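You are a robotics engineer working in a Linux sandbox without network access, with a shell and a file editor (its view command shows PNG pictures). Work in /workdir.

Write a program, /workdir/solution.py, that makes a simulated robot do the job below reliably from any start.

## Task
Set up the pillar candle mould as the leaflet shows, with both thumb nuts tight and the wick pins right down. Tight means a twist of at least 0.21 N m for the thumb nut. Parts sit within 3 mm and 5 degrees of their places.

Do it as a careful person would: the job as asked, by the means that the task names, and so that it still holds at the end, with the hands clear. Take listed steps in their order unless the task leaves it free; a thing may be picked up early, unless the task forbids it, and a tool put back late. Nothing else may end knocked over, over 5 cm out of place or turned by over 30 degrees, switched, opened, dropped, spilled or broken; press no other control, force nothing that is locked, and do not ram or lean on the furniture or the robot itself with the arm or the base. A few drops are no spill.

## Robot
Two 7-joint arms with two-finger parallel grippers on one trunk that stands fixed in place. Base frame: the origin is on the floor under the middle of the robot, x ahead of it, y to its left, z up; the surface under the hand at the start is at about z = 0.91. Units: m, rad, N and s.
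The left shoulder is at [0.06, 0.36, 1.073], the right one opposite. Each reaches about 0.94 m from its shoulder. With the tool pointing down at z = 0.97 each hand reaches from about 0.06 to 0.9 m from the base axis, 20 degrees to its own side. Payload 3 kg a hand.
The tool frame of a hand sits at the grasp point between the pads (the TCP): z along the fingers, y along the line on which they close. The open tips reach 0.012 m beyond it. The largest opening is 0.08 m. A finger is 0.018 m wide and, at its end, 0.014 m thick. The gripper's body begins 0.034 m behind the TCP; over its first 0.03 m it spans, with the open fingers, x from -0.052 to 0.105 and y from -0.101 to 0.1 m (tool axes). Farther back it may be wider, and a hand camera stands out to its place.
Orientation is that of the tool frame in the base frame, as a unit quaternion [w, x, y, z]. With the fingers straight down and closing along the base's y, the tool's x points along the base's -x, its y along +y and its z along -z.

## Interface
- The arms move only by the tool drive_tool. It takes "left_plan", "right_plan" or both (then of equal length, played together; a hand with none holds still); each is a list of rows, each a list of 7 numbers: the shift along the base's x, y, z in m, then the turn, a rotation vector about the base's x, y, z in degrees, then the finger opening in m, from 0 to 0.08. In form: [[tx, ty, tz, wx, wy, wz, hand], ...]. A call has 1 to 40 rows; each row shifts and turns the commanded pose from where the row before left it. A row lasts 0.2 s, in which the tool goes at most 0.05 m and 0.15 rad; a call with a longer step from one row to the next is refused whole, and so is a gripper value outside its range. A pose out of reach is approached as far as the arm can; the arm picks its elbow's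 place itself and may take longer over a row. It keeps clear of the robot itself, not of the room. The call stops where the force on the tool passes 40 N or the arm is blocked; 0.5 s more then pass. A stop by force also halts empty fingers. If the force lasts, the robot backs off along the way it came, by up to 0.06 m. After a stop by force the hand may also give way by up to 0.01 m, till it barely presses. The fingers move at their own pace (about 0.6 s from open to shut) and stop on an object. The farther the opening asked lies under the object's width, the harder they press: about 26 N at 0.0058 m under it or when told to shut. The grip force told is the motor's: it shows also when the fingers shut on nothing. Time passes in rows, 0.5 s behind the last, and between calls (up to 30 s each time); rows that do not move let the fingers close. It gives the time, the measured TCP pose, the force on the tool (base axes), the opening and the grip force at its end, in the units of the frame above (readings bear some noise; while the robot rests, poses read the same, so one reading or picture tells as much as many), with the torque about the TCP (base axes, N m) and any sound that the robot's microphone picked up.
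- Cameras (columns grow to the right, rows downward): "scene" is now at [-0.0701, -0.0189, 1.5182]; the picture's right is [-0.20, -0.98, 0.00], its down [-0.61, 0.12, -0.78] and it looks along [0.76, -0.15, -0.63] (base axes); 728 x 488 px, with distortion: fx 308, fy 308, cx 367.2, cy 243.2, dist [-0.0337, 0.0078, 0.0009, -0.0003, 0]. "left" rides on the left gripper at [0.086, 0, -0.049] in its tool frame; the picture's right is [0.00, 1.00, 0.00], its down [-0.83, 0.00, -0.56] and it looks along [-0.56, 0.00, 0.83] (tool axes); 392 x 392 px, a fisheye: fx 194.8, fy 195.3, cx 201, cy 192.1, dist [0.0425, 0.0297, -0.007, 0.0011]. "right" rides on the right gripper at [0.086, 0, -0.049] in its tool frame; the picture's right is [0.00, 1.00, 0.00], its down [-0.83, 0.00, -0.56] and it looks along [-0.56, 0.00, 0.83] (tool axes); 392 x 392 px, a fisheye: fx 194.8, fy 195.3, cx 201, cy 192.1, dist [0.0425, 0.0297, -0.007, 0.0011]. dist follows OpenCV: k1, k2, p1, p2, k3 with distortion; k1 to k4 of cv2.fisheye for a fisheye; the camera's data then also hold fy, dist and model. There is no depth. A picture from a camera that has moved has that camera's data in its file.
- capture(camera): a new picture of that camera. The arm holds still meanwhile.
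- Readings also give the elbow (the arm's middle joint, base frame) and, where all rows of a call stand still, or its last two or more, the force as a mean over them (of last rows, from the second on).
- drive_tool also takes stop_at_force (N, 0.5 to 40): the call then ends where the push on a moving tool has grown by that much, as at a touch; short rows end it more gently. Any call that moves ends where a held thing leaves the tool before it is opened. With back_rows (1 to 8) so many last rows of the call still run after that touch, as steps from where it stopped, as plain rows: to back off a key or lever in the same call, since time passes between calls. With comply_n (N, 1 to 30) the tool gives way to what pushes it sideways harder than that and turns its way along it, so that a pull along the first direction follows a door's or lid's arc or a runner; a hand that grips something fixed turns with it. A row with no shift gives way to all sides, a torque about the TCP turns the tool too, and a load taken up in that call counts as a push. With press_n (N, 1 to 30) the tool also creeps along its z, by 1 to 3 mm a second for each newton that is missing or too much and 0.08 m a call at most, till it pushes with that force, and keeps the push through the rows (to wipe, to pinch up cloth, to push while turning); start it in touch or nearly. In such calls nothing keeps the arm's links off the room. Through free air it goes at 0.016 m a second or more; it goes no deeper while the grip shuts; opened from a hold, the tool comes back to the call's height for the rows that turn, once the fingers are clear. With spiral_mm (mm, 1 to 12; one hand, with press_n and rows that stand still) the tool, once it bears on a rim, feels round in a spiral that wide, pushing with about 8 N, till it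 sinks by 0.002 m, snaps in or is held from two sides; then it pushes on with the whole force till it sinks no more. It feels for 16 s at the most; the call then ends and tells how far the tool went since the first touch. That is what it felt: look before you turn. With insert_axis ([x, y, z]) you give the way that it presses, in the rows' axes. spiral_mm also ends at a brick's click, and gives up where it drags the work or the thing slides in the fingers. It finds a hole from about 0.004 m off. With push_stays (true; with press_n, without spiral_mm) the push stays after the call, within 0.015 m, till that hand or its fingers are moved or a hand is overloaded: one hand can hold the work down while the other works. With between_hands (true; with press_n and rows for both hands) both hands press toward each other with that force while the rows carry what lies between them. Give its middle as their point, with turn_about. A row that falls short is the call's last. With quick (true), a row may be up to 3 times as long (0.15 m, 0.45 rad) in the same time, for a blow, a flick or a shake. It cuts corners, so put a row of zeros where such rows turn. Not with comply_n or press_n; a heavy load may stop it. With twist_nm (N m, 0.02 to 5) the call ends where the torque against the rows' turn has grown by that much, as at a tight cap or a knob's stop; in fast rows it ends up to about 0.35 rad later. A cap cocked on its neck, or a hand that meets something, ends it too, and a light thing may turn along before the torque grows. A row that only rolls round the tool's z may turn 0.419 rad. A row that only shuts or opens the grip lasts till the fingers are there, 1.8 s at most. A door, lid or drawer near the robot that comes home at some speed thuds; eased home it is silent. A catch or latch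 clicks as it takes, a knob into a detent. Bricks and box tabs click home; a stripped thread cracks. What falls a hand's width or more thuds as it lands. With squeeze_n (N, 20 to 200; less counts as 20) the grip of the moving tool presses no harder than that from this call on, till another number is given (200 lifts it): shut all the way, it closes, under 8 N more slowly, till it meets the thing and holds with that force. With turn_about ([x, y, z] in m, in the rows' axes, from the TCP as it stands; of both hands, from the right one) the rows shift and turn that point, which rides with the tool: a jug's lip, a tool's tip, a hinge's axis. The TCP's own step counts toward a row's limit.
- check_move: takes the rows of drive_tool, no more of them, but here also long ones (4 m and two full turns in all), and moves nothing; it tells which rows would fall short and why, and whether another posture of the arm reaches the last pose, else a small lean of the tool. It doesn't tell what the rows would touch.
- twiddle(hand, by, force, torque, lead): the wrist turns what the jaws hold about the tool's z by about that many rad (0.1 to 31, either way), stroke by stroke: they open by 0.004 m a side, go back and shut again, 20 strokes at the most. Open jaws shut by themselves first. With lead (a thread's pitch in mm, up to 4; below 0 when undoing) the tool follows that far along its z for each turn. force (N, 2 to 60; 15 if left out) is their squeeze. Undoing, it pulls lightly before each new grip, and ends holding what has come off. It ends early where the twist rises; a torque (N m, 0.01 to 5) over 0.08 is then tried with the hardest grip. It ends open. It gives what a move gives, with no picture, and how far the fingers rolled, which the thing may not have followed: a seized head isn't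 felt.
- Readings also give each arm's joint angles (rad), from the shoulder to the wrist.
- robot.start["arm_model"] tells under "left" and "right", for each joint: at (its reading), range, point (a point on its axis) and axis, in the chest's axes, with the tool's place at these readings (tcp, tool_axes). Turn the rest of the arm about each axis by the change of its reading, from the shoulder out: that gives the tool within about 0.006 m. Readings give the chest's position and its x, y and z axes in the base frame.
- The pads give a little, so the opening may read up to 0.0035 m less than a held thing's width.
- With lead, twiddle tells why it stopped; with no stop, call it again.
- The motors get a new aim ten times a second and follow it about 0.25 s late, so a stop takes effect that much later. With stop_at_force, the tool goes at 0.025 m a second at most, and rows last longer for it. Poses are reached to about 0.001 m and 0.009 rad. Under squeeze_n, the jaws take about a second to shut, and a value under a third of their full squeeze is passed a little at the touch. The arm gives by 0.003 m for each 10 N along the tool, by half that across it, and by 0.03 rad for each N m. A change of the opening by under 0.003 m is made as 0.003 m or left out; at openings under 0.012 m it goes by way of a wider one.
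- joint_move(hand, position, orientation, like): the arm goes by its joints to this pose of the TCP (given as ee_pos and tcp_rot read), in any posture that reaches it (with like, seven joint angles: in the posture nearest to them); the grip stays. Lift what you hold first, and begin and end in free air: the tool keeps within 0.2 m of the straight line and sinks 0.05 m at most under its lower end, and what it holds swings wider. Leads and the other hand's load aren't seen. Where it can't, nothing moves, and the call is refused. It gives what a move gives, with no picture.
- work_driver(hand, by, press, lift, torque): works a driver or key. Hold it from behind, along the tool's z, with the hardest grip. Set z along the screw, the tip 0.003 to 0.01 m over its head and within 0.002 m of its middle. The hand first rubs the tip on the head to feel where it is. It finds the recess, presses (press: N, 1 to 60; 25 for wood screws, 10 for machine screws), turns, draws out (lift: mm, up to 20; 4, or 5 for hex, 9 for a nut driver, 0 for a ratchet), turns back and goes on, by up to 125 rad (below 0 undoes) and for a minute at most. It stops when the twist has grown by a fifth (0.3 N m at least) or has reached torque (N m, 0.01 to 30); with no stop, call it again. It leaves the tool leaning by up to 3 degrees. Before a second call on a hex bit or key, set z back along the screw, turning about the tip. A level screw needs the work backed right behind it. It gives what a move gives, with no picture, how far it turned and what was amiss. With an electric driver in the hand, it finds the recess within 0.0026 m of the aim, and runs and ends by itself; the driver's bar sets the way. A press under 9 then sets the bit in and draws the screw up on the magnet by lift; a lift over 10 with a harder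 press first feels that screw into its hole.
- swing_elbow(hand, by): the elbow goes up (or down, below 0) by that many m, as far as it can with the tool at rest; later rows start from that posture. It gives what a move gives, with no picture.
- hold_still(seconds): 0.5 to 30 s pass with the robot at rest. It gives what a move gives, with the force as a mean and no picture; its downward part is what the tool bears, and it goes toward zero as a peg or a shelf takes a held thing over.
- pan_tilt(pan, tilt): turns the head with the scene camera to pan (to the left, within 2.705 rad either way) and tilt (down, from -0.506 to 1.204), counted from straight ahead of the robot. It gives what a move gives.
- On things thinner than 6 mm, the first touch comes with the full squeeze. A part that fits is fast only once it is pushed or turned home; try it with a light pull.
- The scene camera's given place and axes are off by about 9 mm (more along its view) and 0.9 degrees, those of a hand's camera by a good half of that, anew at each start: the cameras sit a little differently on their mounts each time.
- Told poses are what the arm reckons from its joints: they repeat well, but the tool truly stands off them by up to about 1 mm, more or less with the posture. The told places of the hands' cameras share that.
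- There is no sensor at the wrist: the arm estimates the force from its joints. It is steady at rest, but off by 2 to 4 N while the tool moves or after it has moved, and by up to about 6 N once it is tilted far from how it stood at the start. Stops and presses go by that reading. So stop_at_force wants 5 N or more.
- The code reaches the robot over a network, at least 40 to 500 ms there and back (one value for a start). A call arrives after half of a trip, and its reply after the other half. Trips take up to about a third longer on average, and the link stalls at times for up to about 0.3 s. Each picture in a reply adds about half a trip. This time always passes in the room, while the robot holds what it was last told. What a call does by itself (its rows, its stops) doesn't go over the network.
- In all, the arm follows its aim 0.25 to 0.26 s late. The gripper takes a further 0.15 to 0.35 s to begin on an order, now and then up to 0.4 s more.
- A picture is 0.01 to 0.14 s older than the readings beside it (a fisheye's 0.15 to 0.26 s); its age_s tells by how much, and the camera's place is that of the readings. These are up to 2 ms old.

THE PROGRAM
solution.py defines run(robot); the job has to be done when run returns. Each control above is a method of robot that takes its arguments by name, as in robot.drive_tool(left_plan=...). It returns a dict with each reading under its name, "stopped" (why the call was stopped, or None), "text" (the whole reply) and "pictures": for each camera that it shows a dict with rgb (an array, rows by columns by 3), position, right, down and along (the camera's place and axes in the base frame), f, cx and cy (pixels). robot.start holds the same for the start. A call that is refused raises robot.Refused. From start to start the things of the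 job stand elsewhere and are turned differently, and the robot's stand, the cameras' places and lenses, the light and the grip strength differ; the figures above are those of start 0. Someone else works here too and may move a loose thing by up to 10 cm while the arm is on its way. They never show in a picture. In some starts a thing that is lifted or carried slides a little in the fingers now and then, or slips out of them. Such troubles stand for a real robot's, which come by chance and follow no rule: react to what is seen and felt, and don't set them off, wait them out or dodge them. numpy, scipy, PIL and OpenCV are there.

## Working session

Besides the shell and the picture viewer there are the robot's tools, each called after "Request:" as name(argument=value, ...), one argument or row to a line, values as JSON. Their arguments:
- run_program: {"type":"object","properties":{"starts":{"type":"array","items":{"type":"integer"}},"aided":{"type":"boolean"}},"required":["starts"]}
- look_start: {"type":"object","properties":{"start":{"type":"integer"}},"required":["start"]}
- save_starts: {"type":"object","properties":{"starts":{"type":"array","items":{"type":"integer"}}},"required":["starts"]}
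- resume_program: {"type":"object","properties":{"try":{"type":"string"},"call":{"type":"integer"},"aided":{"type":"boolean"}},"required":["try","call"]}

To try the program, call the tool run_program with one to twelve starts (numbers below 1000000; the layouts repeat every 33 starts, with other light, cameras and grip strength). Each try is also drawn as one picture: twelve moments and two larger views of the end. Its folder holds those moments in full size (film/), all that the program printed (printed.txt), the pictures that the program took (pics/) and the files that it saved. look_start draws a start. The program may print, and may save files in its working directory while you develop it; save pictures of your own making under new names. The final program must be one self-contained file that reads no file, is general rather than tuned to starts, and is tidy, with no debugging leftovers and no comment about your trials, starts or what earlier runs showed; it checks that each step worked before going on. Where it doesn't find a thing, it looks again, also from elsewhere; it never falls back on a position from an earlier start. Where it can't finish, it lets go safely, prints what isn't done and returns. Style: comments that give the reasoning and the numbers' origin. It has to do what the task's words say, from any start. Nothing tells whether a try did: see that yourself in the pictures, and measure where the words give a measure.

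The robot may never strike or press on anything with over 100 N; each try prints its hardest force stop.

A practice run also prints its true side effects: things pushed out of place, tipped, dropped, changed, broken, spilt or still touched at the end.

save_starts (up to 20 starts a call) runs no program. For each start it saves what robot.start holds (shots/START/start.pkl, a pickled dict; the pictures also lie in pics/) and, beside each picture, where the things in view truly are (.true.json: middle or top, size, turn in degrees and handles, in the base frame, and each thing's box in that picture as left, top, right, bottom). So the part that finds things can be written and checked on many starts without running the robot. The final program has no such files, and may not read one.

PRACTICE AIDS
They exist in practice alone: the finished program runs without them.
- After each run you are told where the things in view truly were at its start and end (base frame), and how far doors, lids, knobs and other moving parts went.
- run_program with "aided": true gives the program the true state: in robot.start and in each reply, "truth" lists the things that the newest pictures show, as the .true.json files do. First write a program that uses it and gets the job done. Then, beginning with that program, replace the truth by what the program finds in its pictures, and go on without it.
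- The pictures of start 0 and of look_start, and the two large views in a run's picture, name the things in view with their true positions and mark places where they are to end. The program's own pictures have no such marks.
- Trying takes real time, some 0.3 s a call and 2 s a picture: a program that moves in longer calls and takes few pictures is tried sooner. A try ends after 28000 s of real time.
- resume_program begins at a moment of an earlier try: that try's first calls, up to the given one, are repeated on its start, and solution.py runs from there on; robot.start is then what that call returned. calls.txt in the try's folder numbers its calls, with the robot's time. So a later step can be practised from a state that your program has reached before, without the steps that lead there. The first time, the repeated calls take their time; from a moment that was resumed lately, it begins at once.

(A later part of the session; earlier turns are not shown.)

View /workdir/view/a.png

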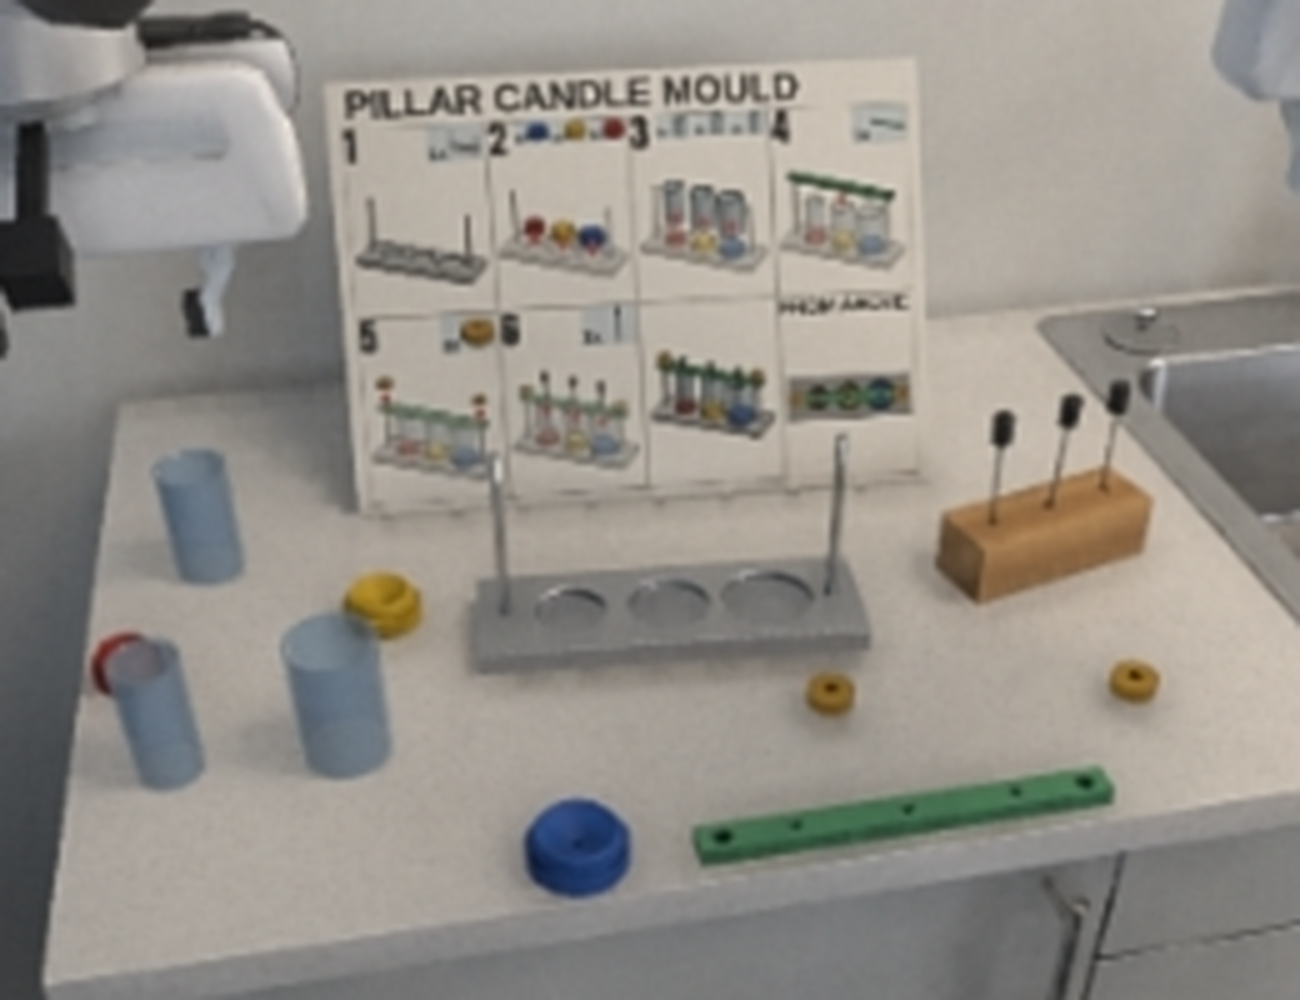

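View /workdir/view/b.png

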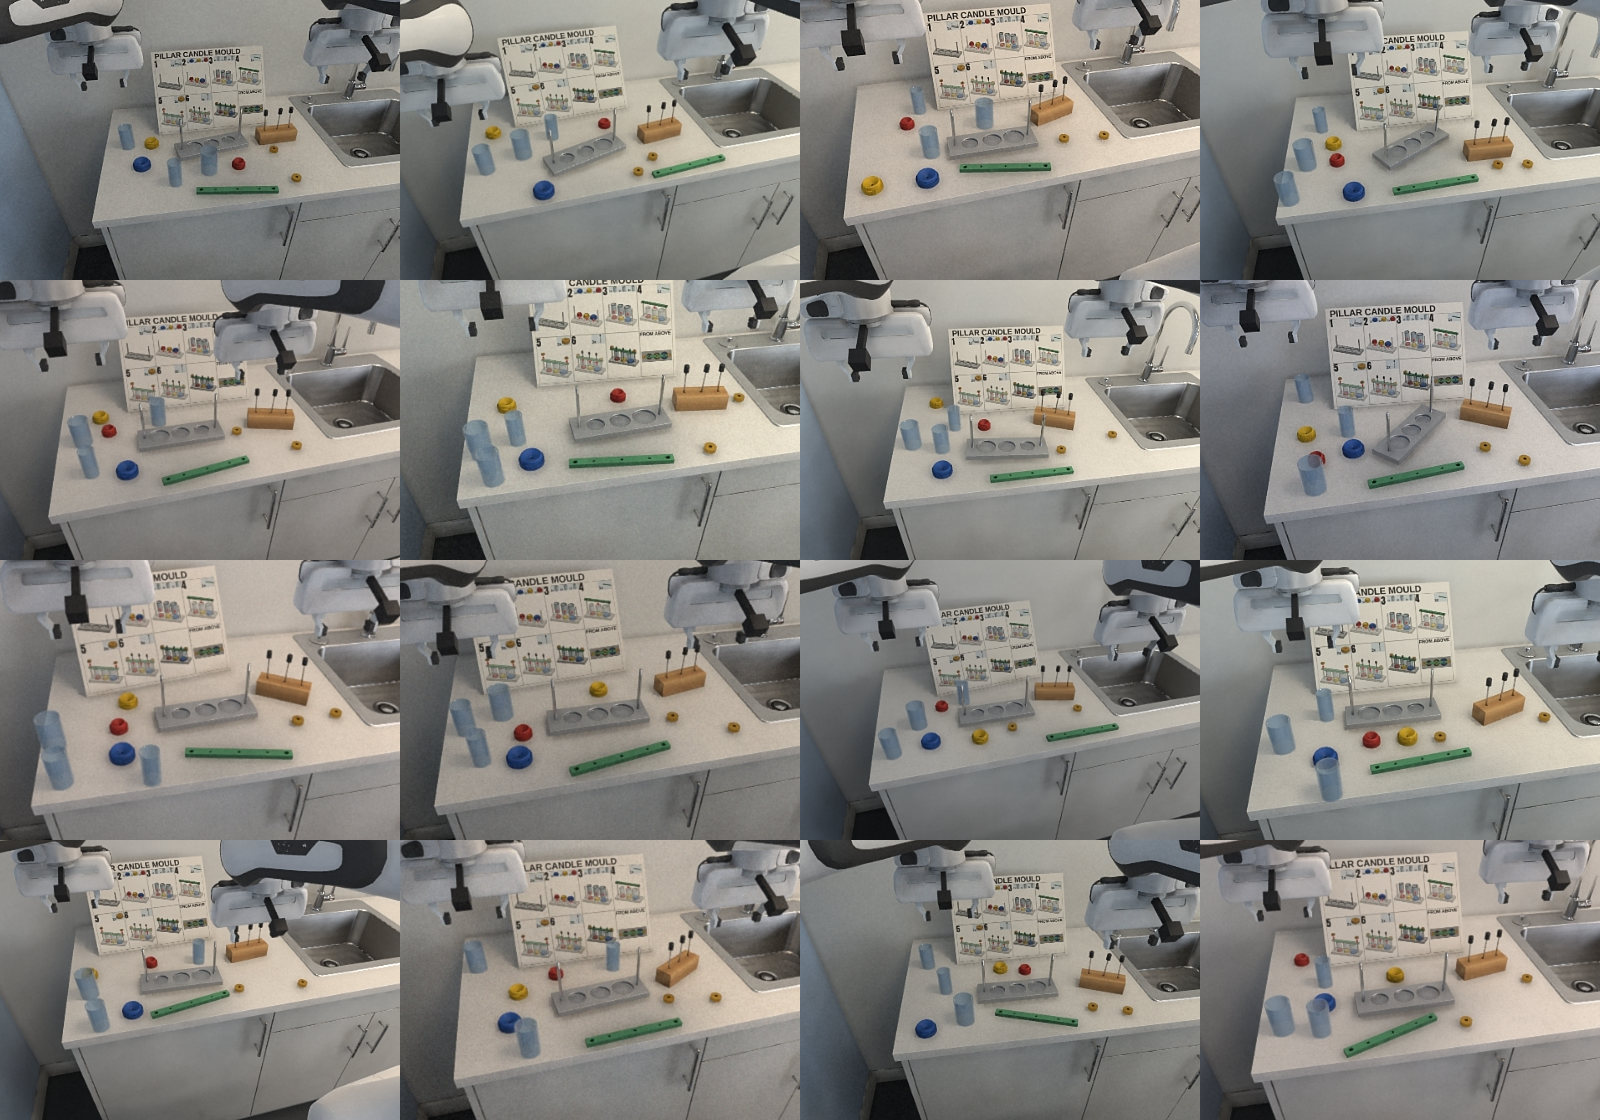

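```bash
cd /workdir; python3 -c "
from PIL import Image
W=Image.new('RGB',(4*400,4*280))
for i in range(16):
    W.paste(Image.open(f'shots/{i+17}/pics/000_scene.png').crop((164,90,564,370)),((i%4)*400,(i//4)*280))
W.save('view/b.png')
W=Image.new('RGB',(4*392,3*392))
for i in range(6):
    W.paste(Image.open(f'shots/{i+1}/pics/000_left.png'),((i%2)*784+392,(i//2)*392))
    W.paste(Image.open(f'shots/{i+1}/pics/000_right.png'),((i%2)*784,(i//2)*392))
W.save('view/c.png')
import pickle
for s in range(33):
    st=pickle.load(open(f'shots/{s}/start.pkl','rb'))
    p=st['pictures']
    print(s,[(c,p[c]['f'],p[c]['cx'],p[c]['cy'],p[c]['rgb'].shape[:2]) for c in p], p['scene']['position'])
"
```

```text
0 [('scene', 308.0, 367.2, 243.2, (488, 728)), ('right', 194.8, 201.0, 192.1, (392, 392)), ('left', 194.8, 201.0, 192.1, (392, 392))] [-0.0701 -0.0189  1.5182]
1 [('scene', 292.7, 367.2, 243.2, (488, 728)), ('right', 194.8, 201.0, 192.1, (392, 392)), ('left', 194.8, 201.0, 192.1, (392, 392))] [-0.0685 -0.0145  1.5199]
2 [('scene', 308.7, 367.2, 243.2, (488, 728)), ('right', 194.8, 201.0, 192.1, (392, 392)), ('left', 194.8, 201.0, 192.1, (392, 392))] [-0.0715 -0.0228  1.517 ]
3 [('scene', 336.4, 367.2, 243.2, (488, 728)), ('right', 194.8, 201.0, 192.1, (392, 392)), ('left', 194.8, 201.0, 192.1, (392, 392))] [-0.0727 -0.0257  1.5162]
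4 [('scene', 317.4, 367.2, 243.2, (488, 728)), ('right', 194.8, 201.0, 192.1, (392, 392)), ('left', 194.8, 201.0, 192.1, (392, 392))] [-0.0696 -0.0167  1.5182]
5 [('scene', 326.3, 367.2, 243.2, (488, 728)), ('right', 194.8, 201.0, 192.1, (392, 392)), ('left', 194.8, 201.0, 192.1, (392, 392))] [-0.0706 -0.0236  1.5193]
6 [('scene', 377.9, 367.2, 243.2, (488, 728)), ('right', 194.8, 201.0, 192.1, (392, 392)), ('left', 194.8, 201.0, 192.1, (392, 392))] [-0.071  -0.0177  1.5158]
7 [('scene', 296.6, 367.2, 243.2, (488, 728)), ('right', 194.8, 201.0, 192.1, (392, 392)), ('left', 194.8, 201.0, 192.1, (392, 392))] [-0.0687 -0.0161  1.52  ]
8 [('scene', 355.6, 367.2, 243.2, (488, 728)), ('right', 194.8, 201.0, 192.1, (392, 392)), ('left', 194.8, 201.0, 192.1, (392, 392))] [-0.0686 -0.0169  1.5205]
9 [('scene', 393.1, 367.2, 243.2, (488, 728)), ('right', 194.8, 201.0, 192.1, (392, 392)), ('left', 194.8, 201.0, 192.1, (392, 392))] [-0.0699 -0.0195  1.5189]
10 [('scene', 382.4, 367.2, 243.2, (488, 728)), ('right', 194.8, 201.0, 192.1, (392, 392)), ('left', 194.8, 201.0, 192.1, (392, 392))] [-0.0698 -0.021   1.5197]
11 [('scene', 288.4, 367.2, 243.2, (488, 728)), ('right', 194.8, 201.0, 192.1, (392, 392)), ('left', 194.8, 201.0, 192.1, (392, 392))] [-0.0712 -0.0228  1.5176]
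12 [('scene', 382.8, 367.2, 243.2, (488, 728)), ('right', 194.8, 201.0, 192.1, (392, 392)), ('left', 194.8, 201.0, 192.1, (392, 392))] [-0.068  -0.0183  1.5224]
13 [('scene', 301.9, 367.2, 243.2, (488, 728)), ('right', 194.8, 201.0, 192.1, (392, 392)), ('left', 194.8, 201.0, 192.1, (392, 392))] [-0.0717 -0.0226  1.5167]
14 [('scene', 356.0, 367.2, 243.2, (488, 728)), ('right', 194.8, 201.0, 192.1, (392, 392)), ('left', 194.8, 201.0, 192.1, (392, 392))] [-0.0712 -0.0251  1.5189]
15 [('scene', 300.6, 367.2, 243.2, (488, 728)), ('right', 194.8, 201.0, 192.1, (392, 392)), ('left', 194.8, 201.0, 192.1, (392, 392))] [-0.0694 -0.0154  1.5183]
16 [('scene', 364.6, 367.2, 243.2, (488, 728)), ('right', 194.8, 201.0, 192.1, (392, 392)), ('left', 194.8, 201.0, 192.1, (392, 392))] [-0.0699 -0.0174  1.518 ]
17 [('scene', 386.8, 367.2, 243.2, (488, 728)), ('right', 194.8, 201.0, 192.1, (392, 392)), ('left', 194.8, 201.0, 192.1, (392, 392))] [-0.0635 -0.0139  1.5331]
18 [('scene', 315.3, 367.2, 243.2, (488, 728)), ('right', 194.8, 201.0, 192.1, (392, 392)), ('left', 194.8, 201.0, 192.1, (392, 392))] [-0.0674 -0.0103  1.5212]
19 [('scene', 320.8, 367.2, 243.2, (488, 728)), ('right', 194.8, 201.0, 192.1, (392, 392)), ('left', 194.8, 201.0, 192.1, (392, 392))] [-0.0693 -0.0154  1.5183]
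20 [('scene', 325.1, 367.2, 243.2, (488, 728)), ('right', 194.8, 201.0, 192.1, (392, 392)), ('left', 194.8, 201.0, 192.1, (392, 392))] [-0.0708 -0.0241  1.5191]
21 [('scene', 387.8, 367.2, 243.2, (488, 728)), ('right', 194.8, 201.0, 192.1, (392, 392)), ('left', 194.8, 201.0, 192.1, (392, 392))] [-0.0689 -0.0217  1.5222]
22 [('scene', 304.5, 367.2, 243.2, (488, 728)), ('right', 194.8, 201.0, 192.1, (392, 392)), ('left', 194.8, 201.0, 192.1, (392, 392))] [-0.0703 -0.0197  1.5181]
23 [('scene', 339.3, 367.2, 243.2, (488, 728)), ('right', 194.8, 201.0, 192.1, (392, 392)), ('left', 194.8, 201.0, 192.1, (392, 392))] [-0.0739 -0.0316  1.5175]
24 [('scene', 304.9, 367.2, 243.2, (488, 728)), ('right', 194.8, 201.0, 192.1, (392, 392)), ('left', 194.8, 201.0, 192.1, (392, 392))] [-0.0694 -0.0172  1.519 ]
25 [('scene', 291.0, 367.2, 243.2, (488, 728)), ('right', 194.8, 201.0, 192.1, (392, 392)), ('left', 194.8, 201.0, 192.1, (392, 392))] [-0.0696 -0.0168  1.5183]
26 [('scene', 285.5, 367.2, 243.2, (488, 728)), ('right', 194.8, 201.0, 192.1, (392, 392)), ('left', 194.8, 201.0, 192.1, (392, 392))] [-0.0693 -0.0201  1.5203]
27 [('scene', 302.4, 367.2, 243.2, (488, 728)), ('right', 194.8, 201.0, 192.1, (392, 392)), ('left', 194.8, 201.0, 192.1, (392, 392))] [-0.0705 -0.0189  1.5171]
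28 [('scene', 334.2, 367.2, 243.2, (488, 728)), ('right', 194.8, 201.0, 192.1, (392, 392)), ('left', 194.8, 201.0, 192.1, (392, 392))] [-0.0718 -0.0216  1.5159]
29 [('scene', 379.9, 367.2, 243.2, (488, 728)), ('right', 194.8, 201.0, 192.1, (392, 392)), ('left', 194.8, 201.0, 192.1, (392, 392))] [-0.0702 -0.0164  1.5169]
30 [('scene', 331.6, 367.2, 243.2, (488, 728)), ('right', 194.8, 201.0, 192.1, (392, 392)), ('left', 194.8, 201.0, 192.1, (392, 392))] [-0.0641 -0.017   1.5149]
31 [('scene', 293.2, 367.2, 243.2, (488, 728)), ('right', 194.8, 201.0, 192.1, (392, 392)), ('left', 194.8, 201.0, 192.1, (392, 392))] [-0.0704 -0.0242  1.52  ]
32 [('scene', 299.8, 367.2, 243.2, (488, 728)), ('right', 194.8, 201.0, 192.1, (392, 392)), ('left', 194.8, 201.0, 192.1, (392, 392))] [-0.0713 -0.0273  1.5201]
```

View /workdir/view/b.png

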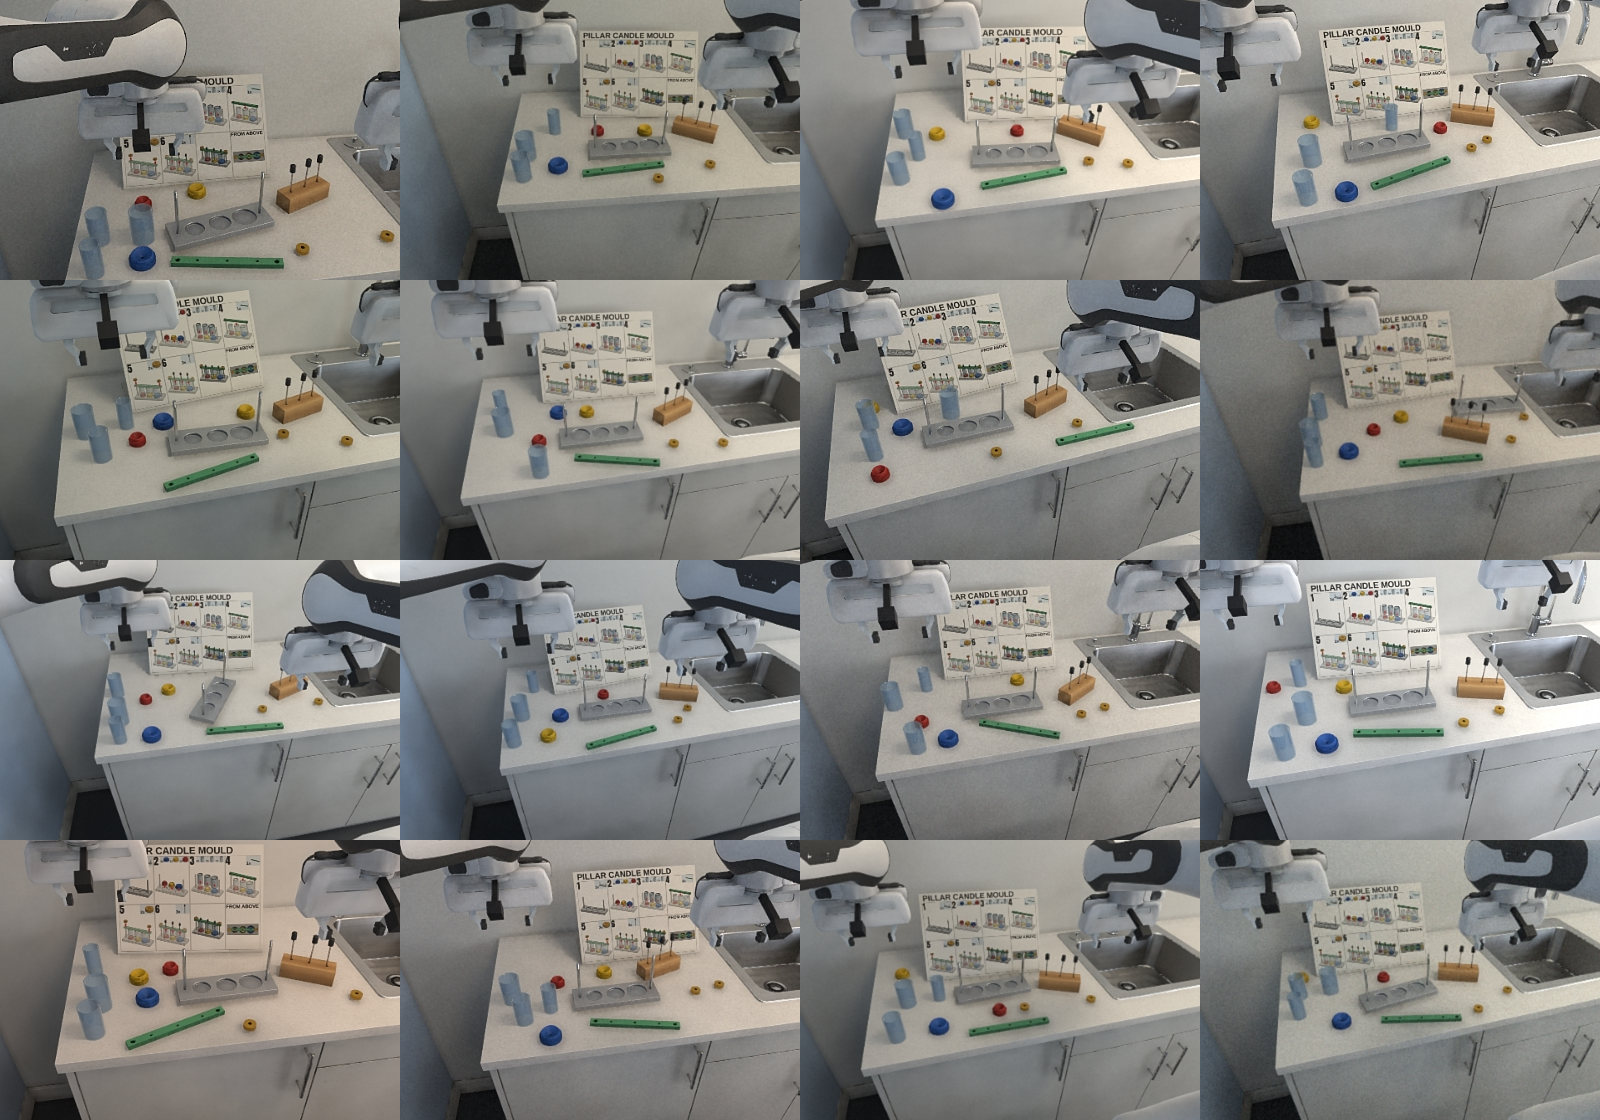

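View /workdir/view/c.png

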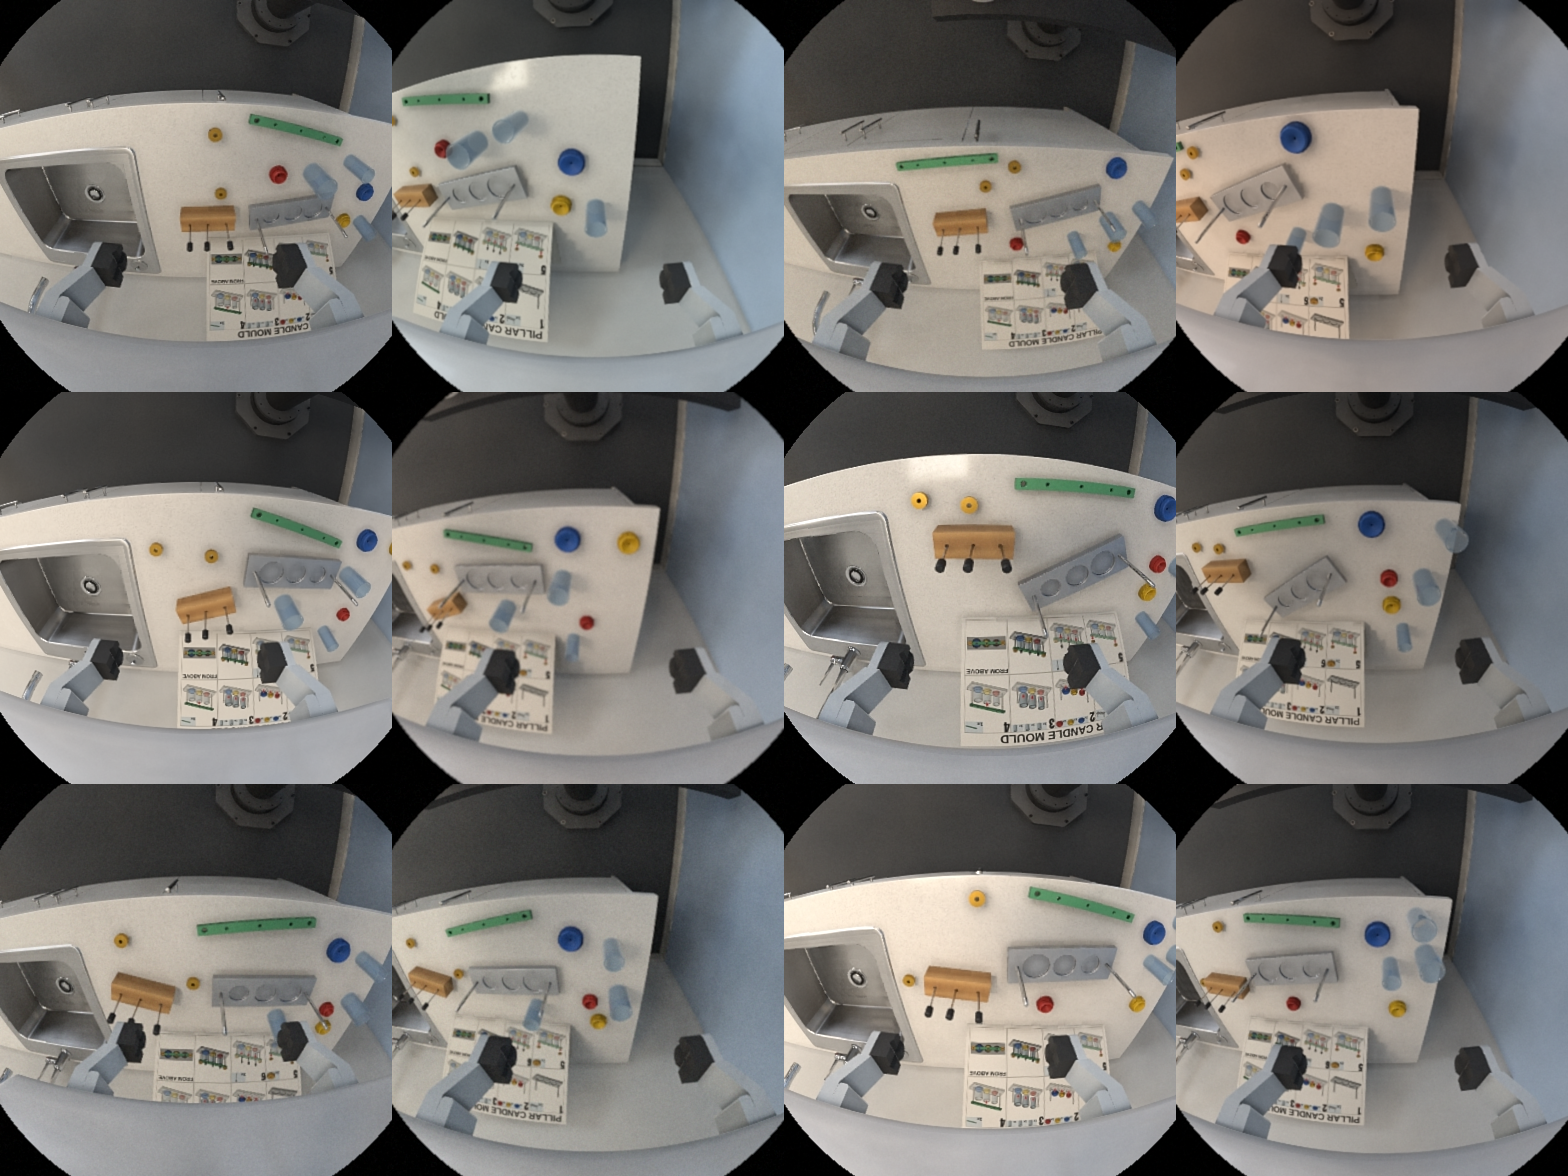

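```bash
cd /workdir; cat > dev/base0.py <<'E'
import numpy as np, pickle, time, os
from scipy.spatial.transform import Rotation as Rot
DOWN=np.diag([-1.,1.,-1.])
def q2R(q): return Rot.from_quat([q[1],q[2],q[3],q[0]]).as_matrix()
def R2q(R):
    x,y,z,w=Rot.from_matrix(R).as_quat(); return [w,x,y,z]
def Rz(d): return Rot.from_euler('z',d,degrees=True).as_matrix()
def Ry(d): return Rot.from_euler('y',d,degrees=True).as_matrix()
def Rx(d): return Rot.from_euler('x',d,degrees=True).as_matrix()
class B:
    def __init__(s,robot):
        s.r=robot; s.last=robot.start; s.log=[]
        s.p={h:np.array(robot.start[h+'_ee_pos']) for h in('left','right')}
        s.R={h:q2R(robot.start[h+'_tcp_rot']) for h in('left','right')}
        s.w={h:robot.start[h+'_width'] for h in('left','right')}
    def go(s,h,p=None,R=None,w=None,step=0.04,rstep=0.14,hold=0,**kw):
        p=s.p[h] if p is None else np.array(p,float); R=s.R[h] if R is None else R; w=s.w[h] if w is None else w
        d=p-s.p[h]; rv=Rot.from_matrix(R@s.R[h].T).as_rotvec()
        n=max(1,int(np.ceil(max(np.linalg.norm(d)/step,np.linalg.norm(rv)/rstep))))
        rows=[[*(d/n),*np.degrees(rv/n),w] for _ in range(n)]+[[0,0,0,0,0,0,w]]*hold
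        rows=[[float(x) for x in r] for r in rows]
        for i in range(0,len(rows),40):
            o=s.r.drive_tool(**{h+'_plan':rows[i:i+40]},**kw)
        s.p[h]=p; s.R[h]=R; s.w[h]=w; s.last=o
        print(h,'go',np.round(p,4),'->',o[h+'_ee_pos'],o[h+'_tcp_rot'],'F',o[h+'_force'],'w',o[h+'_width'],o[h+'_grasp_force'],'stop',o['stopped'],'t',o['t'],list(o.get('pictures',{})))
        return o
    def cap(s,c,tag=''):
        o=s.r.capture(camera=c); s.log.append((tag,c,o)); s.last=o; return o
    def save(s):
        pickle.dump(s.log,open('log.pkl','wb'))
E
cat > dev/ex1.py <<'E'
def run(robot):
    b=B(robot)
    print(os.getcwd())
    o=b.go('left',[0.5,0.3,1.25]); print(o['text']); print(o.keys())
    o=b.go('right',[0.62,-0.2,1.2],Ry(-50)@DOWN)
    o=b.cap('right'); print(o['text'])
    for y in(-0.07,-0.15,-0.23):
        for z in (1.22,1.13):
            b.go('right',[0.80,y,z],Ry(-55)@DOWN); b.cap('right','leaf')
    b.go('right',[0.62,-0.2,1.2],DOWN)
    for p in [(0.70,-0.177,1.08),(0.76,-0.177,1.08),(0.70,-0.10,1.08),(0.70,-0.25,1.08),(0.73,-0.44,1.08),(0.59,-0.44,1.08),(0.59,-0.44,0.96),(0.59,-0.44,0.93),(0.53,-0.33,0.97),(0.53,-0.27,0.97),(0.53,-0.2,0.97),(0.52,-0.082,0.97),(0.56,-0.082,0.97),(0.56,-0.082,1.05),(0.63,0.037,1.05)]:
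        b.go('right',p,DOWN); b.cap('right','obj')
    b.save()
E
cat dev/base0.py dev/ex1.py > solution.py
```

```text
(no output)
```

Request:
run_program(
  starts=[0],
  aided=true,
)

```text
start 0: the program ran to its end; ended at 46 s after 46 calls; force stops 0; side effects: none; picture: runs/003_start0/film.png
truly, at the start (base frame, m): mould plate middle [0.707, -0.177, 0.978], turned -96.0 degrees; red silicone cone middle [0.725, 0.17, 0.922], turned 115.0 degrees; narrow mould tube middle [0.634, 0.141, 0.95], turned 48.0 degrees; yellow silicone cone middle [0.754, 0.007, 0.922], turned 139.0 degrees; medium mould tube middle [0.842, 0.121, 0.95], turned 163.0 degrees; blue silicone cone middle [0.509, -0.082, 0.922], turned -25.0 degrees; wide mould tube middle [0.629, 0.037, 0.95], turned 69.0 degrees; clamp bar middle [0.499, -0.267, 0.916], turned -90.0 degrees; wick pin middle [0.715, -0.397, 0.977], turned 14.0 degrees; wick pin middle [0.727, -0.445, 0.977], turned 14.0 degrees; wick pin middle [0.737, -0.486, 0.977], turned 14.0 degrees; thumb nut middle [0.605, -0.255, 0.917], turned 113.0 degrees; thumb nut middle [0.578, -0.441, 0.917], turned 129.0 degrees; pin holder middle [0.726, -0.443, 0.932], turned -76.0 degrees
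truly, at the end (base frame, m): mould plate middle [0.707, -0.177, 0.978], turned -96.0 degrees; red silicone cone middle [0.725, 0.17, 0.922], turned 115.0 degrees; narrow mould tube middle [0.634, 0.141, 0.95], turned 48.0 degrees; yellow silicone cone middle [0.754, 0.007, 0.922], turned 139.0 degrees; medium mould tube middle [0.842, 0.121, 0.95], turned 163.0 degrees; blue silicone cone middle [0.509, -0.082, 0.922], turned -25.0 degrees; wide mould tube middle [0.629, 0.037, 0.95], turned 69.0 degrees; clamp bar middle [0.499, -0.267, 0.916], turned -90.0 degrees; wick pin middle [0.715, -0.397, 0.977], turned 14.0 degrees; wick pin middle [0.727, -0.445, 0.977], turned 14.0 degrees; wick pin middle [0.737, -0.486, 0.977], turned 14.0 degrees; thumb nut middle [0.605, -0.255, 0.917], turned 113.0 degrees; thumb nut middle [0.578, -0.441, 0.917], turned 129.0 degrees; leaflet middle [0.952, -0.203, 1.043], turned -96.0 degrees
63, 0.0, 0.886, -0.001] F [-1.9, 0.6, 2.0] w 0.08 0.0 stop None t 13.1 []
right go [ 0.8  -0.23  1.22] -> [0.8006, -0.2307, 1.2198] [0.461, 0.0, 0.887, 0.0] F [-0.5, 1.0, 1.5] w 0.08 0.2 stop None t 14.9 []
right go [ 0.8  -0.23  1.13] -> [0.7996, -0.2292, 1.1306] [0.463, 0.0, 0.886, 0.0] F [-1.9, 0.3, 2.6] w 0.08 0.0 stop None t 16.5 []
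right go [ 0.62 -0.2   1.2 ] -> [0.6199, -0.1994, 1.1996] [0.001, -0.001, 1.0, -0.001] F [-0.2, -0.7, 1.0] w 0.08 0.1 stop None t 18.9 []
right go [ 0.7   -0.177  1.08 ] -> [0.6999, -0.1763, 1.0797] [-0.002, 0.0, 1.0, -0.002] F [-0.2, -0.5, 0.9] w 0.08 0.0 stop None t 20.4 []
right go [ 0.76  -0.177  1.08 ] -> [0.7601, -0.177, 1.0797] [-0.001, 0.0, 1.0, -0.002] F [-0.7, -2.1, 1.1] w 0.08 0.0 stop None t 22.1 []
right go [ 0.7  -0.1   1.08] -> [0.7002, -0.0993, 1.0803] [0.0, 0.0, 1.0, -0.002] F [0.0, -1.1, -0.4] w 0.08 0.1 stop None t 23.8 []
right go [ 0.7  -0.25  1.08] -> [0.7002, -0.2489, 1.0798] [0.0, -0.001, 1.0, 0.0] F [-0.9, -0.4, -1.7] w 0.08 0.0 stop None t 25.6 []
right go [ 0.73 -0.44  1.08] -> [0.7305, -0.4394, 1.0809] [0.0, -0.001, 1.0, 0.0] F [0.6, -0.5, -0.1] w 0.08 0.0 stop None t 27.6 []
right go [ 0.59 -0.44  1.08] -> [0.5902, -0.4409, 1.08] [0.0, 0.0, 1.0, -0.002] F [-0.8, -0.4, 0.2] w 0.08 0.1 stop None t 30.2 []
right go [ 0.59 -0.44  0.96] -> [0.5904, -0.4396, 0.9602] [-0.001, -0.001, 1.0, -0.002] F [-0.8, -0.4, 1.8] w 0.08 0.1 stop None t 32.0 []
right go [ 0.59 -0.44  0.93] -> [0.5899, -0.4406, 0.9294] [-0.001, 0.0, 1.0, -0.002] F [-0.8, -1.5, 1.6] w 0.08 0.0 stop None t 33.2 []
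right go [ 0.53 -0.33  0.97] -> [0.53, -0.3307, 0.9697] [0.001, 0.0, 1.0, 0.001] F [-0.4, -1.3, 0.9] w 0.08 0.0 stop None t 35.3 []
right go [ 0.53 -0.27  0.97] -> [0.5307, -0.27, 0.9699] [0.0, 0.0, 1.0, 0.001] F [0.4, -1.3, 1.5] w 0.08 0.1 stop None t 37.4 []
right go [ 0.53 -0.2   0.97] -> [0.5304, -0.1999, 0.9699] [0.0, 0.001, 1.0, -0.001] F [-1.6, -1.4, 0.9] w 0.08 0.1 stop None t 38.8 []
right go [ 0.52  -0.082  0.97 ] -> [0.5206, -0.0814, 0.9694] [0.0, 0.001, 1.0, -0.001] F [-0.6, -0.8, 1.0] w 0.08 0.0 stop None t 40.4 []
right go [ 0.56  -0.082  0.97 ] -> [0.5609, -0.0822, 0.9701] [-0.001, 0.001, 1.0, 0.0] F [-0.8, 0.0, 0.5] w 0.08 0.1 stop None t 41.8 []
right go [ 0.56  -0.082  1.05 ] -> [0.5604, -0.0823, 1.0499] [0.0, 0.0, 1.0, 0.001] F [0.0, 0.1, -1.3] w 0.08 0.0 stop None t 43.4 []
right go [0.63  0.037 1.05 ] -> [0.6304, 0.0377, 1.0496] [-0.001, 0.0, 1.0, -0.001] F [0.1, -1.1, 0.3] w 0.08 0.1 stop None t 45.2 []
```

```bash
cd /workdir; ls -R runs/003_start0 | head -90; head -70 runs/003_start0/printed.txt; head -20 runs/003_start0/calls.txt
```

```text
runs/003_start0:
calls.txt
film
film.png
log.pkl
pics
printed.txt
solution.py

runs/003_start0/film:
00_0s.png
01_7s.png
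02_7s.png
03_13s.png
04_19s.png
05_24s.png
06_24s.png
07_30s.png
08_35s.png
09_40s.png
10_40s.png
11_46s.png

runs/003_start0/pics:
000_left.json
000_left.png
000_right.json
000_right.png
000_scene.json
000_scene.png
003_right.json
003_right.png
006_right.json
006_right.png
008_right.json
008_right.png
010_right.json
010_right.png
013_right.json
013_right.png
015_right.json
015_right.png
017_right.json
017_right.png
021_right.json
021_right.png
023_right.json
023_right.png
025_right.json
025_right.png
028_right.json
028_right.png
030_right.json
030_right.png
033_right.json
033_right.png
035_right.json
035_right.png
037_right.json
037_right.png
040_right.json
040_right.png
042_right.json
042_right.png
044_right.json
044_right.png
047_right.json
047_right.png
049_right.json
049_right.png
051_right.json
051_right.png
053_right.json
053_right.png
/workdir/runs/003_start0
left go [0.5  0.3  1.25] -> [0.5001, 0.3004, 1.2494] [0.001, 0.001, 1.0, -0.001] F [-0.1, -0.8, 0.3] w 0.08 0.2 stop None t 1.8 []
t: 1.8
left_ee_pos: [0.5001, 0.3004, 1.2494]
left_tcp_rot: [0.001, 0.001, 1.0, -0.001]
left_force: [-0.1, -0.8, 0.3]
left_wrist_torque: [-0.1, -0.03, 0.05]
left_width: 0.08
left_grasp_force: 0.2
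left_joint angles: [0.227, -0.358, -0.075, 1.99, -0.024, 1.506, 0.157]
left_elbow: [0.0291, 0.3741, 1.398]
right_ee_pos: [0.5003, -0.4652, 1.2751]
right_tcp_rot: [0.0, 0.0, 1.0, 0.0]
right_force: [-0.2, -1.7, 0.1]
right_wrist_torque: [0.14, -0.09, -0.06]
right_width: 0.08
right_grasp_force: 0.2
right_joint angles: [-0.171, -0.314, -0.052, 1.883, -0.016, 1.573, -0.22]
right_elbow: [0.0401, -0.361, 1.3991]
left joints allow a turn about the tool's z of: [4.014, -1.92]
chest position: [0.0001, -0.0001, 1.0729]
chest axes: [[1.0, 0.0001, -0.0001], [-0.0001, 1.0, 0.0001], [0.0001, -0.0001, 1.0]]
head pan, tilt: [-0.199, 0.675]
dict_keys(['stopped', 'text', 't', 'left_ee_pos', 'left_tcp_rot', 'left_force', 'left_wrist_torque', 'left_width', 'left_grasp_force', 'left_joint angles', 'left_elbow', 'right_ee_pos', 'right_tcp_rot', 'right_force', 'right_wrist_torque', 'right_width', 'right_grasp_force', 'right_joint angles', 'right_elbow', "left joints allow a turn about the tool's z of", 'chest position', 'chest axes', 'head pan, tilt', 'truth', 'pictures'])
right go [ 0.62 -0.2   1.2 ] -> [0.6202, -0.1997, 1.2002] [0.422, 0.0, 0.907, 0.001] F [-1.6, 0.2, 0.3] w 0.08 0.0 stop None t 4.3 []
taken
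right go [ 0.8  -0.07  1.22] -> [0.7996, -0.0685, 1.22] [0.462, 0.0, 0.887, 0.0] F [-1.4, 1.2, 0.7] w 0.08 0.1 stop None t 7.3 []
right go [ 0.8  -0.07  1.13] -> [0.8004, -0.0696, 1.1299] [0.462, 0.0, 0.887, -0.001] F [-1.2, 1.4, 1.3] w 0.08 0.0 stop None t 9.7 []
right go [ 0.8  -0.15  1.22] -> [0.8001, -0.1497, 1.2196] [0.461, 0.0, 0.887, 0.0] F [-1.3, 1.2, 0.2] w 0.08 0.0 stop None t 11.5 []
right go [ 0.8  -0.15  1.13] -> [0.7996, -0.1492, 1.1301] [0.463, 0.0, 0.886, -0.001] F [-1.9, 0.6, 2.0] w 0.08 0.0 stop None t 13.1 []
right go [ 0.8  -0.23  1.22] -> [0.8006, -0.2307, 1.2198] [0.461, 0.0, 0.887, 0.0] F [-0.5, 1.0, 1.5] w 0.08 0.2 stop None t 14.9 []
right go [ 0.8  -0.23  1.13] -> [0.7996, -0.2292, 1.1306] [0.463, 0.0, 0.886, 0.0] F [-1.9, 0.3, 2.6] w 0.08 0.0 stop None t 16.5 []
right go [ 0.62 -0.2   1.2 ] -> [0.6199, -0.1994, 1.1996] [0.001, -0.001, 1.0, -0.001] F [-0.2, -0.7, 1.0] w 0.08 0.1 stop None t 18.9 []
right go [ 0.7   -0.177  1.08 ] -> [0.6999, -0.1763, 1.0797] [-0.002, 0.0, 1.0, -0.002] F [-0.2, -0.5, 0.9] w 0.08 0.0 stop None t 20.4 []
right go [ 0.76  -0.177  1.08 ] -> [0.7601, -0.177, 1.0797] [-0.001, 0.0, 1.0, -0.002] F [-0.7, -2.1, 1.1] w 0.08 0.0 stop None t 22.1 []
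right go [ 0.7  -0.1   1.08] -> [0.7002, -0.0993, 1.0803] [0.0, 0.0, 1.0, -0.002] F [0.0, -1.1, -0.4] w 0.08 0.1 stop None t 23.8 []
right go [ 0.7  -0.25  1.08] -> [0.7002, -0.2489, 1.0798] [0.0, -0.001, 1.0, 0.0] F [-0.9, -0.4, -1.7] w 0.08 0.0 stop None t 25.6 []
right go [ 0.73 -0.44  1.08] -> [0.7305, -0.4394, 1.0809] [0.0, -0.001, 1.0, 0.0] F [0.6, -0.5, -0.1] w 0.08 0.0 stop None t 27.6 []
right go [ 0.59 -0.44  1.08] -> [0.5902, -0.4409, 1.08] [0.0, 0.0, 1.0, -0.002] F [-0.8, -0.4, 0.2] w 0.08 0.1 stop None t 30.2 []
right go [ 0.59 -0.44  0.96] -> [0.5904, -0.4396, 0.9602] [-0.001, -0.001, 1.0, -0.002] F [-0.8, -0.4, 1.8] w 0.08 0.1 stop None t 32.0 []
right go [ 0.59 -0.44  0.93] -> [0.5899, -0.4406, 0.9294] [-0.001, 0.0, 1.0, -0.002] F [-0.8, -1.5, 1.6] w 0.08 0.0 stop None t 33.2 []
right go [ 0.53 -0.33  0.97] -> [0.53, -0.3307, 0.9697] [0.001, 0.0, 1.0, 0.001] F [-0.4, -1.3, 0.9] w 0.08 0.0 stop None t 35.3 []
right go [ 0.53 -0.27  0.97] -> [0.5307, -0.27, 0.9699] [0.0, 0.0, 1.0, 0.001] F [0.4, -1.3, 1.5] w 0.08 0.1 stop None t 37.4 []
right go [ 0.53 -0.2   0.97] -> [0.5304, -0.1999, 0.9699] [0.0, 0.001, 1.0, -0.001] F [-1.6, -1.4, 0.9] w 0.08 0.1 stop None t 38.8 []
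right go [ 0.52  -0.082  0.97 ] -> [0.5206, -0.0814, 0.9694] [0.0, 0.001, 1.0, -0.001] F [-0.6, -0.8, 1.0] w 0.08 0.0 stop None t 40.4 []
right go [ 0.56  -0.082  0.97 ] -> [0.5609, -0.0822, 0.9701] [-0.001, 0.001, 1.0, 0.0] F [-0.8, 0.0, 0.5] w 0.08 0.1 stop None t 41.8 []
right go [ 0.56  -0.082  1.05 ] -> [0.5604, -0.0823, 1.0499] [0.0, 0.0, 1.0, 0.001] F [0.0, 0.1, -1.3] w 0.08 0.0 stop None t 43.4 []
right go [0.63  0.037 1.05 ] -> [0.6304, 0.0377, 1.0496] [-0.001, 0.0, 1.0, -0.001] F [0.1, -1.1, 0.3] w 0.08 0.1 stop None t 45.2 []
1 1.8 s drive_tool
2 4.3 s drive_tool
3 4.5 s capture
4 7.3 s drive_tool
5 7.5 s capture
6 9.7 s drive_tool
7 9.9 s capture
8 11.5 s drive_tool
9 11.7 s capture
10 13.1 s drive_tool
11 13.3 s capture
12 14.9 s drive_tool
13 15.1 s capture
14 16.5 s drive_tool
15 16.7 s capture
16 18.9 s drive_tool
17 20.4 s drive_tool
18 20.6 s capture
19 22.1 s drive_tool
20 22.3 s capture
```

```bash
cd /workdir; cat > dev/mont.py <<'E'
import sys,pickle,numpy as np,cv2
def mont(ims,cols=3,scale=1.0,out='view/m.png',labels=None):
    ims=[cv2.resize(np.ascontiguousarray(i),None,fx=scale,fy=scale,interpolation=cv2.INTER_CUBIC) for i in ims]
    h=max(i.shape[0] for i in ims); w=max(i.shape[1] for i in ims)
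    rows=(len(ims)+cols-1)//cols
    W=np.zeros((rows*h,cols*w,3),np.uint8)
    for k,i in enumerate(ims):
        if i.ndim==2: i=np.dstack([i]*3)
        i=i.copy()
        if labels: cv2.putText(i,str(labels[k]),(4,14),cv2.FONT_HERSHEY_SIMPLEX,0.5,(255,0,255),1)
        W[(k//cols)*h:(k//cols)*h+i.shape[0],(k%cols)*w:(k%cols)*w+i.shape[1]]=i
    cv2.imwrite(out,W[...,::-1])
E
python3 -c "
import sys; sys.path.insert(0,'dev')
from mont import *
L=pickle.load(open('runs/003_start0/log.pkl','rb'))
print(L[0][2].keys(), L[0][2]['pictures']['right'].keys()); print(L[0][2]['truth'])
ims=[o['pictures'][c]['rgb'][::-1,::-1][60:] for t,c,o in L if t=='leaf']
mont(ims[:4],2,2.2,'view/a.png'); mont(ims[4:],2,2.2,'view/a2.png')
ims=[o['pictures'][c]['rgb'] for t,c,o in L if t=='obj']
mont(ims[:4],2,2,'view/b.png');mont(ims[4:8],2,2,'view/c.png');mont(ims[8:],4,1.2,'view/d.png')
"
```

```text
dict_keys(['stopped', 'text', 'taken', 'truth', 'pictures']) dict_keys(['position', 'right', 'down', 'along', 'f', 'cx', 'cy', 'fy', 'dist', 'model', 'age_s', 'rgb'])
[{'name': 'mould plate', 'centre': [0.707, -0.177, 0.978], 'size': [0.25, 0.084, 0.136], 'yaw': -96.0, 'tilt': 0, 'foot_top_z': [0.91, 1.046]}, {'name': 'red silicone cone', 'centre': [0.725, 0.17, 0.922], 'size': [0.044, 0.044, 0.024], 'yaw': 115.0, 'tilt': 0, 'foot_top_z': [0.91, 0.934]}, {'name': 'narrow mould tube', 'centre': [0.634, 0.141, 0.95], 'size': [0.042, 0.042, 0.08], 'yaw': 48.0, 'tilt': 0, 'foot_top_z': [0.91, 0.99]}, {'name': 'yellow silicone cone', 'centre': [0.754, 0.007, 0.922], 'size': [0.051, 0.051, 0.024], 'yaw': 139.0, 'tilt': 0, 'foot_top_z': [0.91, 0.934]}, {'name': 'medium mould tube', 'centre': [0.842, 0.121, 0.95], 'size': [0.049, 0.049, 0.08], 'yaw': 163.0, 'tilt': 0, 'foot_top_z': [0.91, 0.99]}, {'name':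 'blue silicone cone', 'centre': [0.509, -0.082, 0.922], 'size': [0.058, 0.058, 0.024], 'yaw': -25.0, 'tilt': 0, 'foot_top_z': [0.91, 0.934]}, {'name': 'wide mould tube', 'centre': [0.629, 0.037, 0.95], 'size': [0.056, 0.056, 0.08], 'yaw': 69.0, 'tilt': 0, 'foot_top_z': [0.91, 0.99]}, {'name': 'clamp bar', 'centre': [0.499, -0.267, 0.916], 'size': [0.24, 0.02, 0.012], 'yaw': -90.0, 'tilt': 0, 'foot_top_z': [0.91, 0.922]}, {'name': 'wick pin', 'centre': [0.715, -0.397, 0.977], 'size': [0.014, 0.014, 0.121], 'yaw': 14.0, 'tilt': 2, 'foot_top_z': [0.916, 1.037]}, {'name': 'wick pin', 'centre': [0.727, -0.445, 0.977], 'size': [0.014, 0.014, 0.121], 'yaw': 14.0, 'tilt': 2, 'foot_top_z': [0.916, 1.037]}, {'name': 'wick pin', 'centre': [0.737, -0.486, 0.977], 'size': [0.014, 0.014, 0.121], 'yaw': 14.0, 'tilt': 2, 'foot_top_z': [0.916, 1.037]}, {'name': 'thumb nut', 'centre': [0.605, -0.255, 0.917], 'size': [0.03, 0.03, 0.015], 'yaw': 113.0, 'tilt': 0, 'foot_top_z': [0.91, 0.925]}, {'name': 'thumb nut', 'centre': [0.578, -0.441, 0.917], 'size': [0.03, 0.03, 0.015], 'yaw': 129.0, 'tilt': 0, 'foot_top_z': [0.91, 0.925]}, {'name': 'pin holder', 'centre': [0.726, -0.443, 0.932], 'size': [0.14, 0.05, 0.045], 'yaw': -76.0, 'tilt': 0, 'foot_top_z': [0.91, 0.955]}, {'name': 'leaflet', 'centre': [0.952, -0.203, 1.043], 'size': [0.42, 0.193, 0.265], 'yaw': -96.0, 'tilt': 0, 'foot_top_z': [0.91, 1.175]}]
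```

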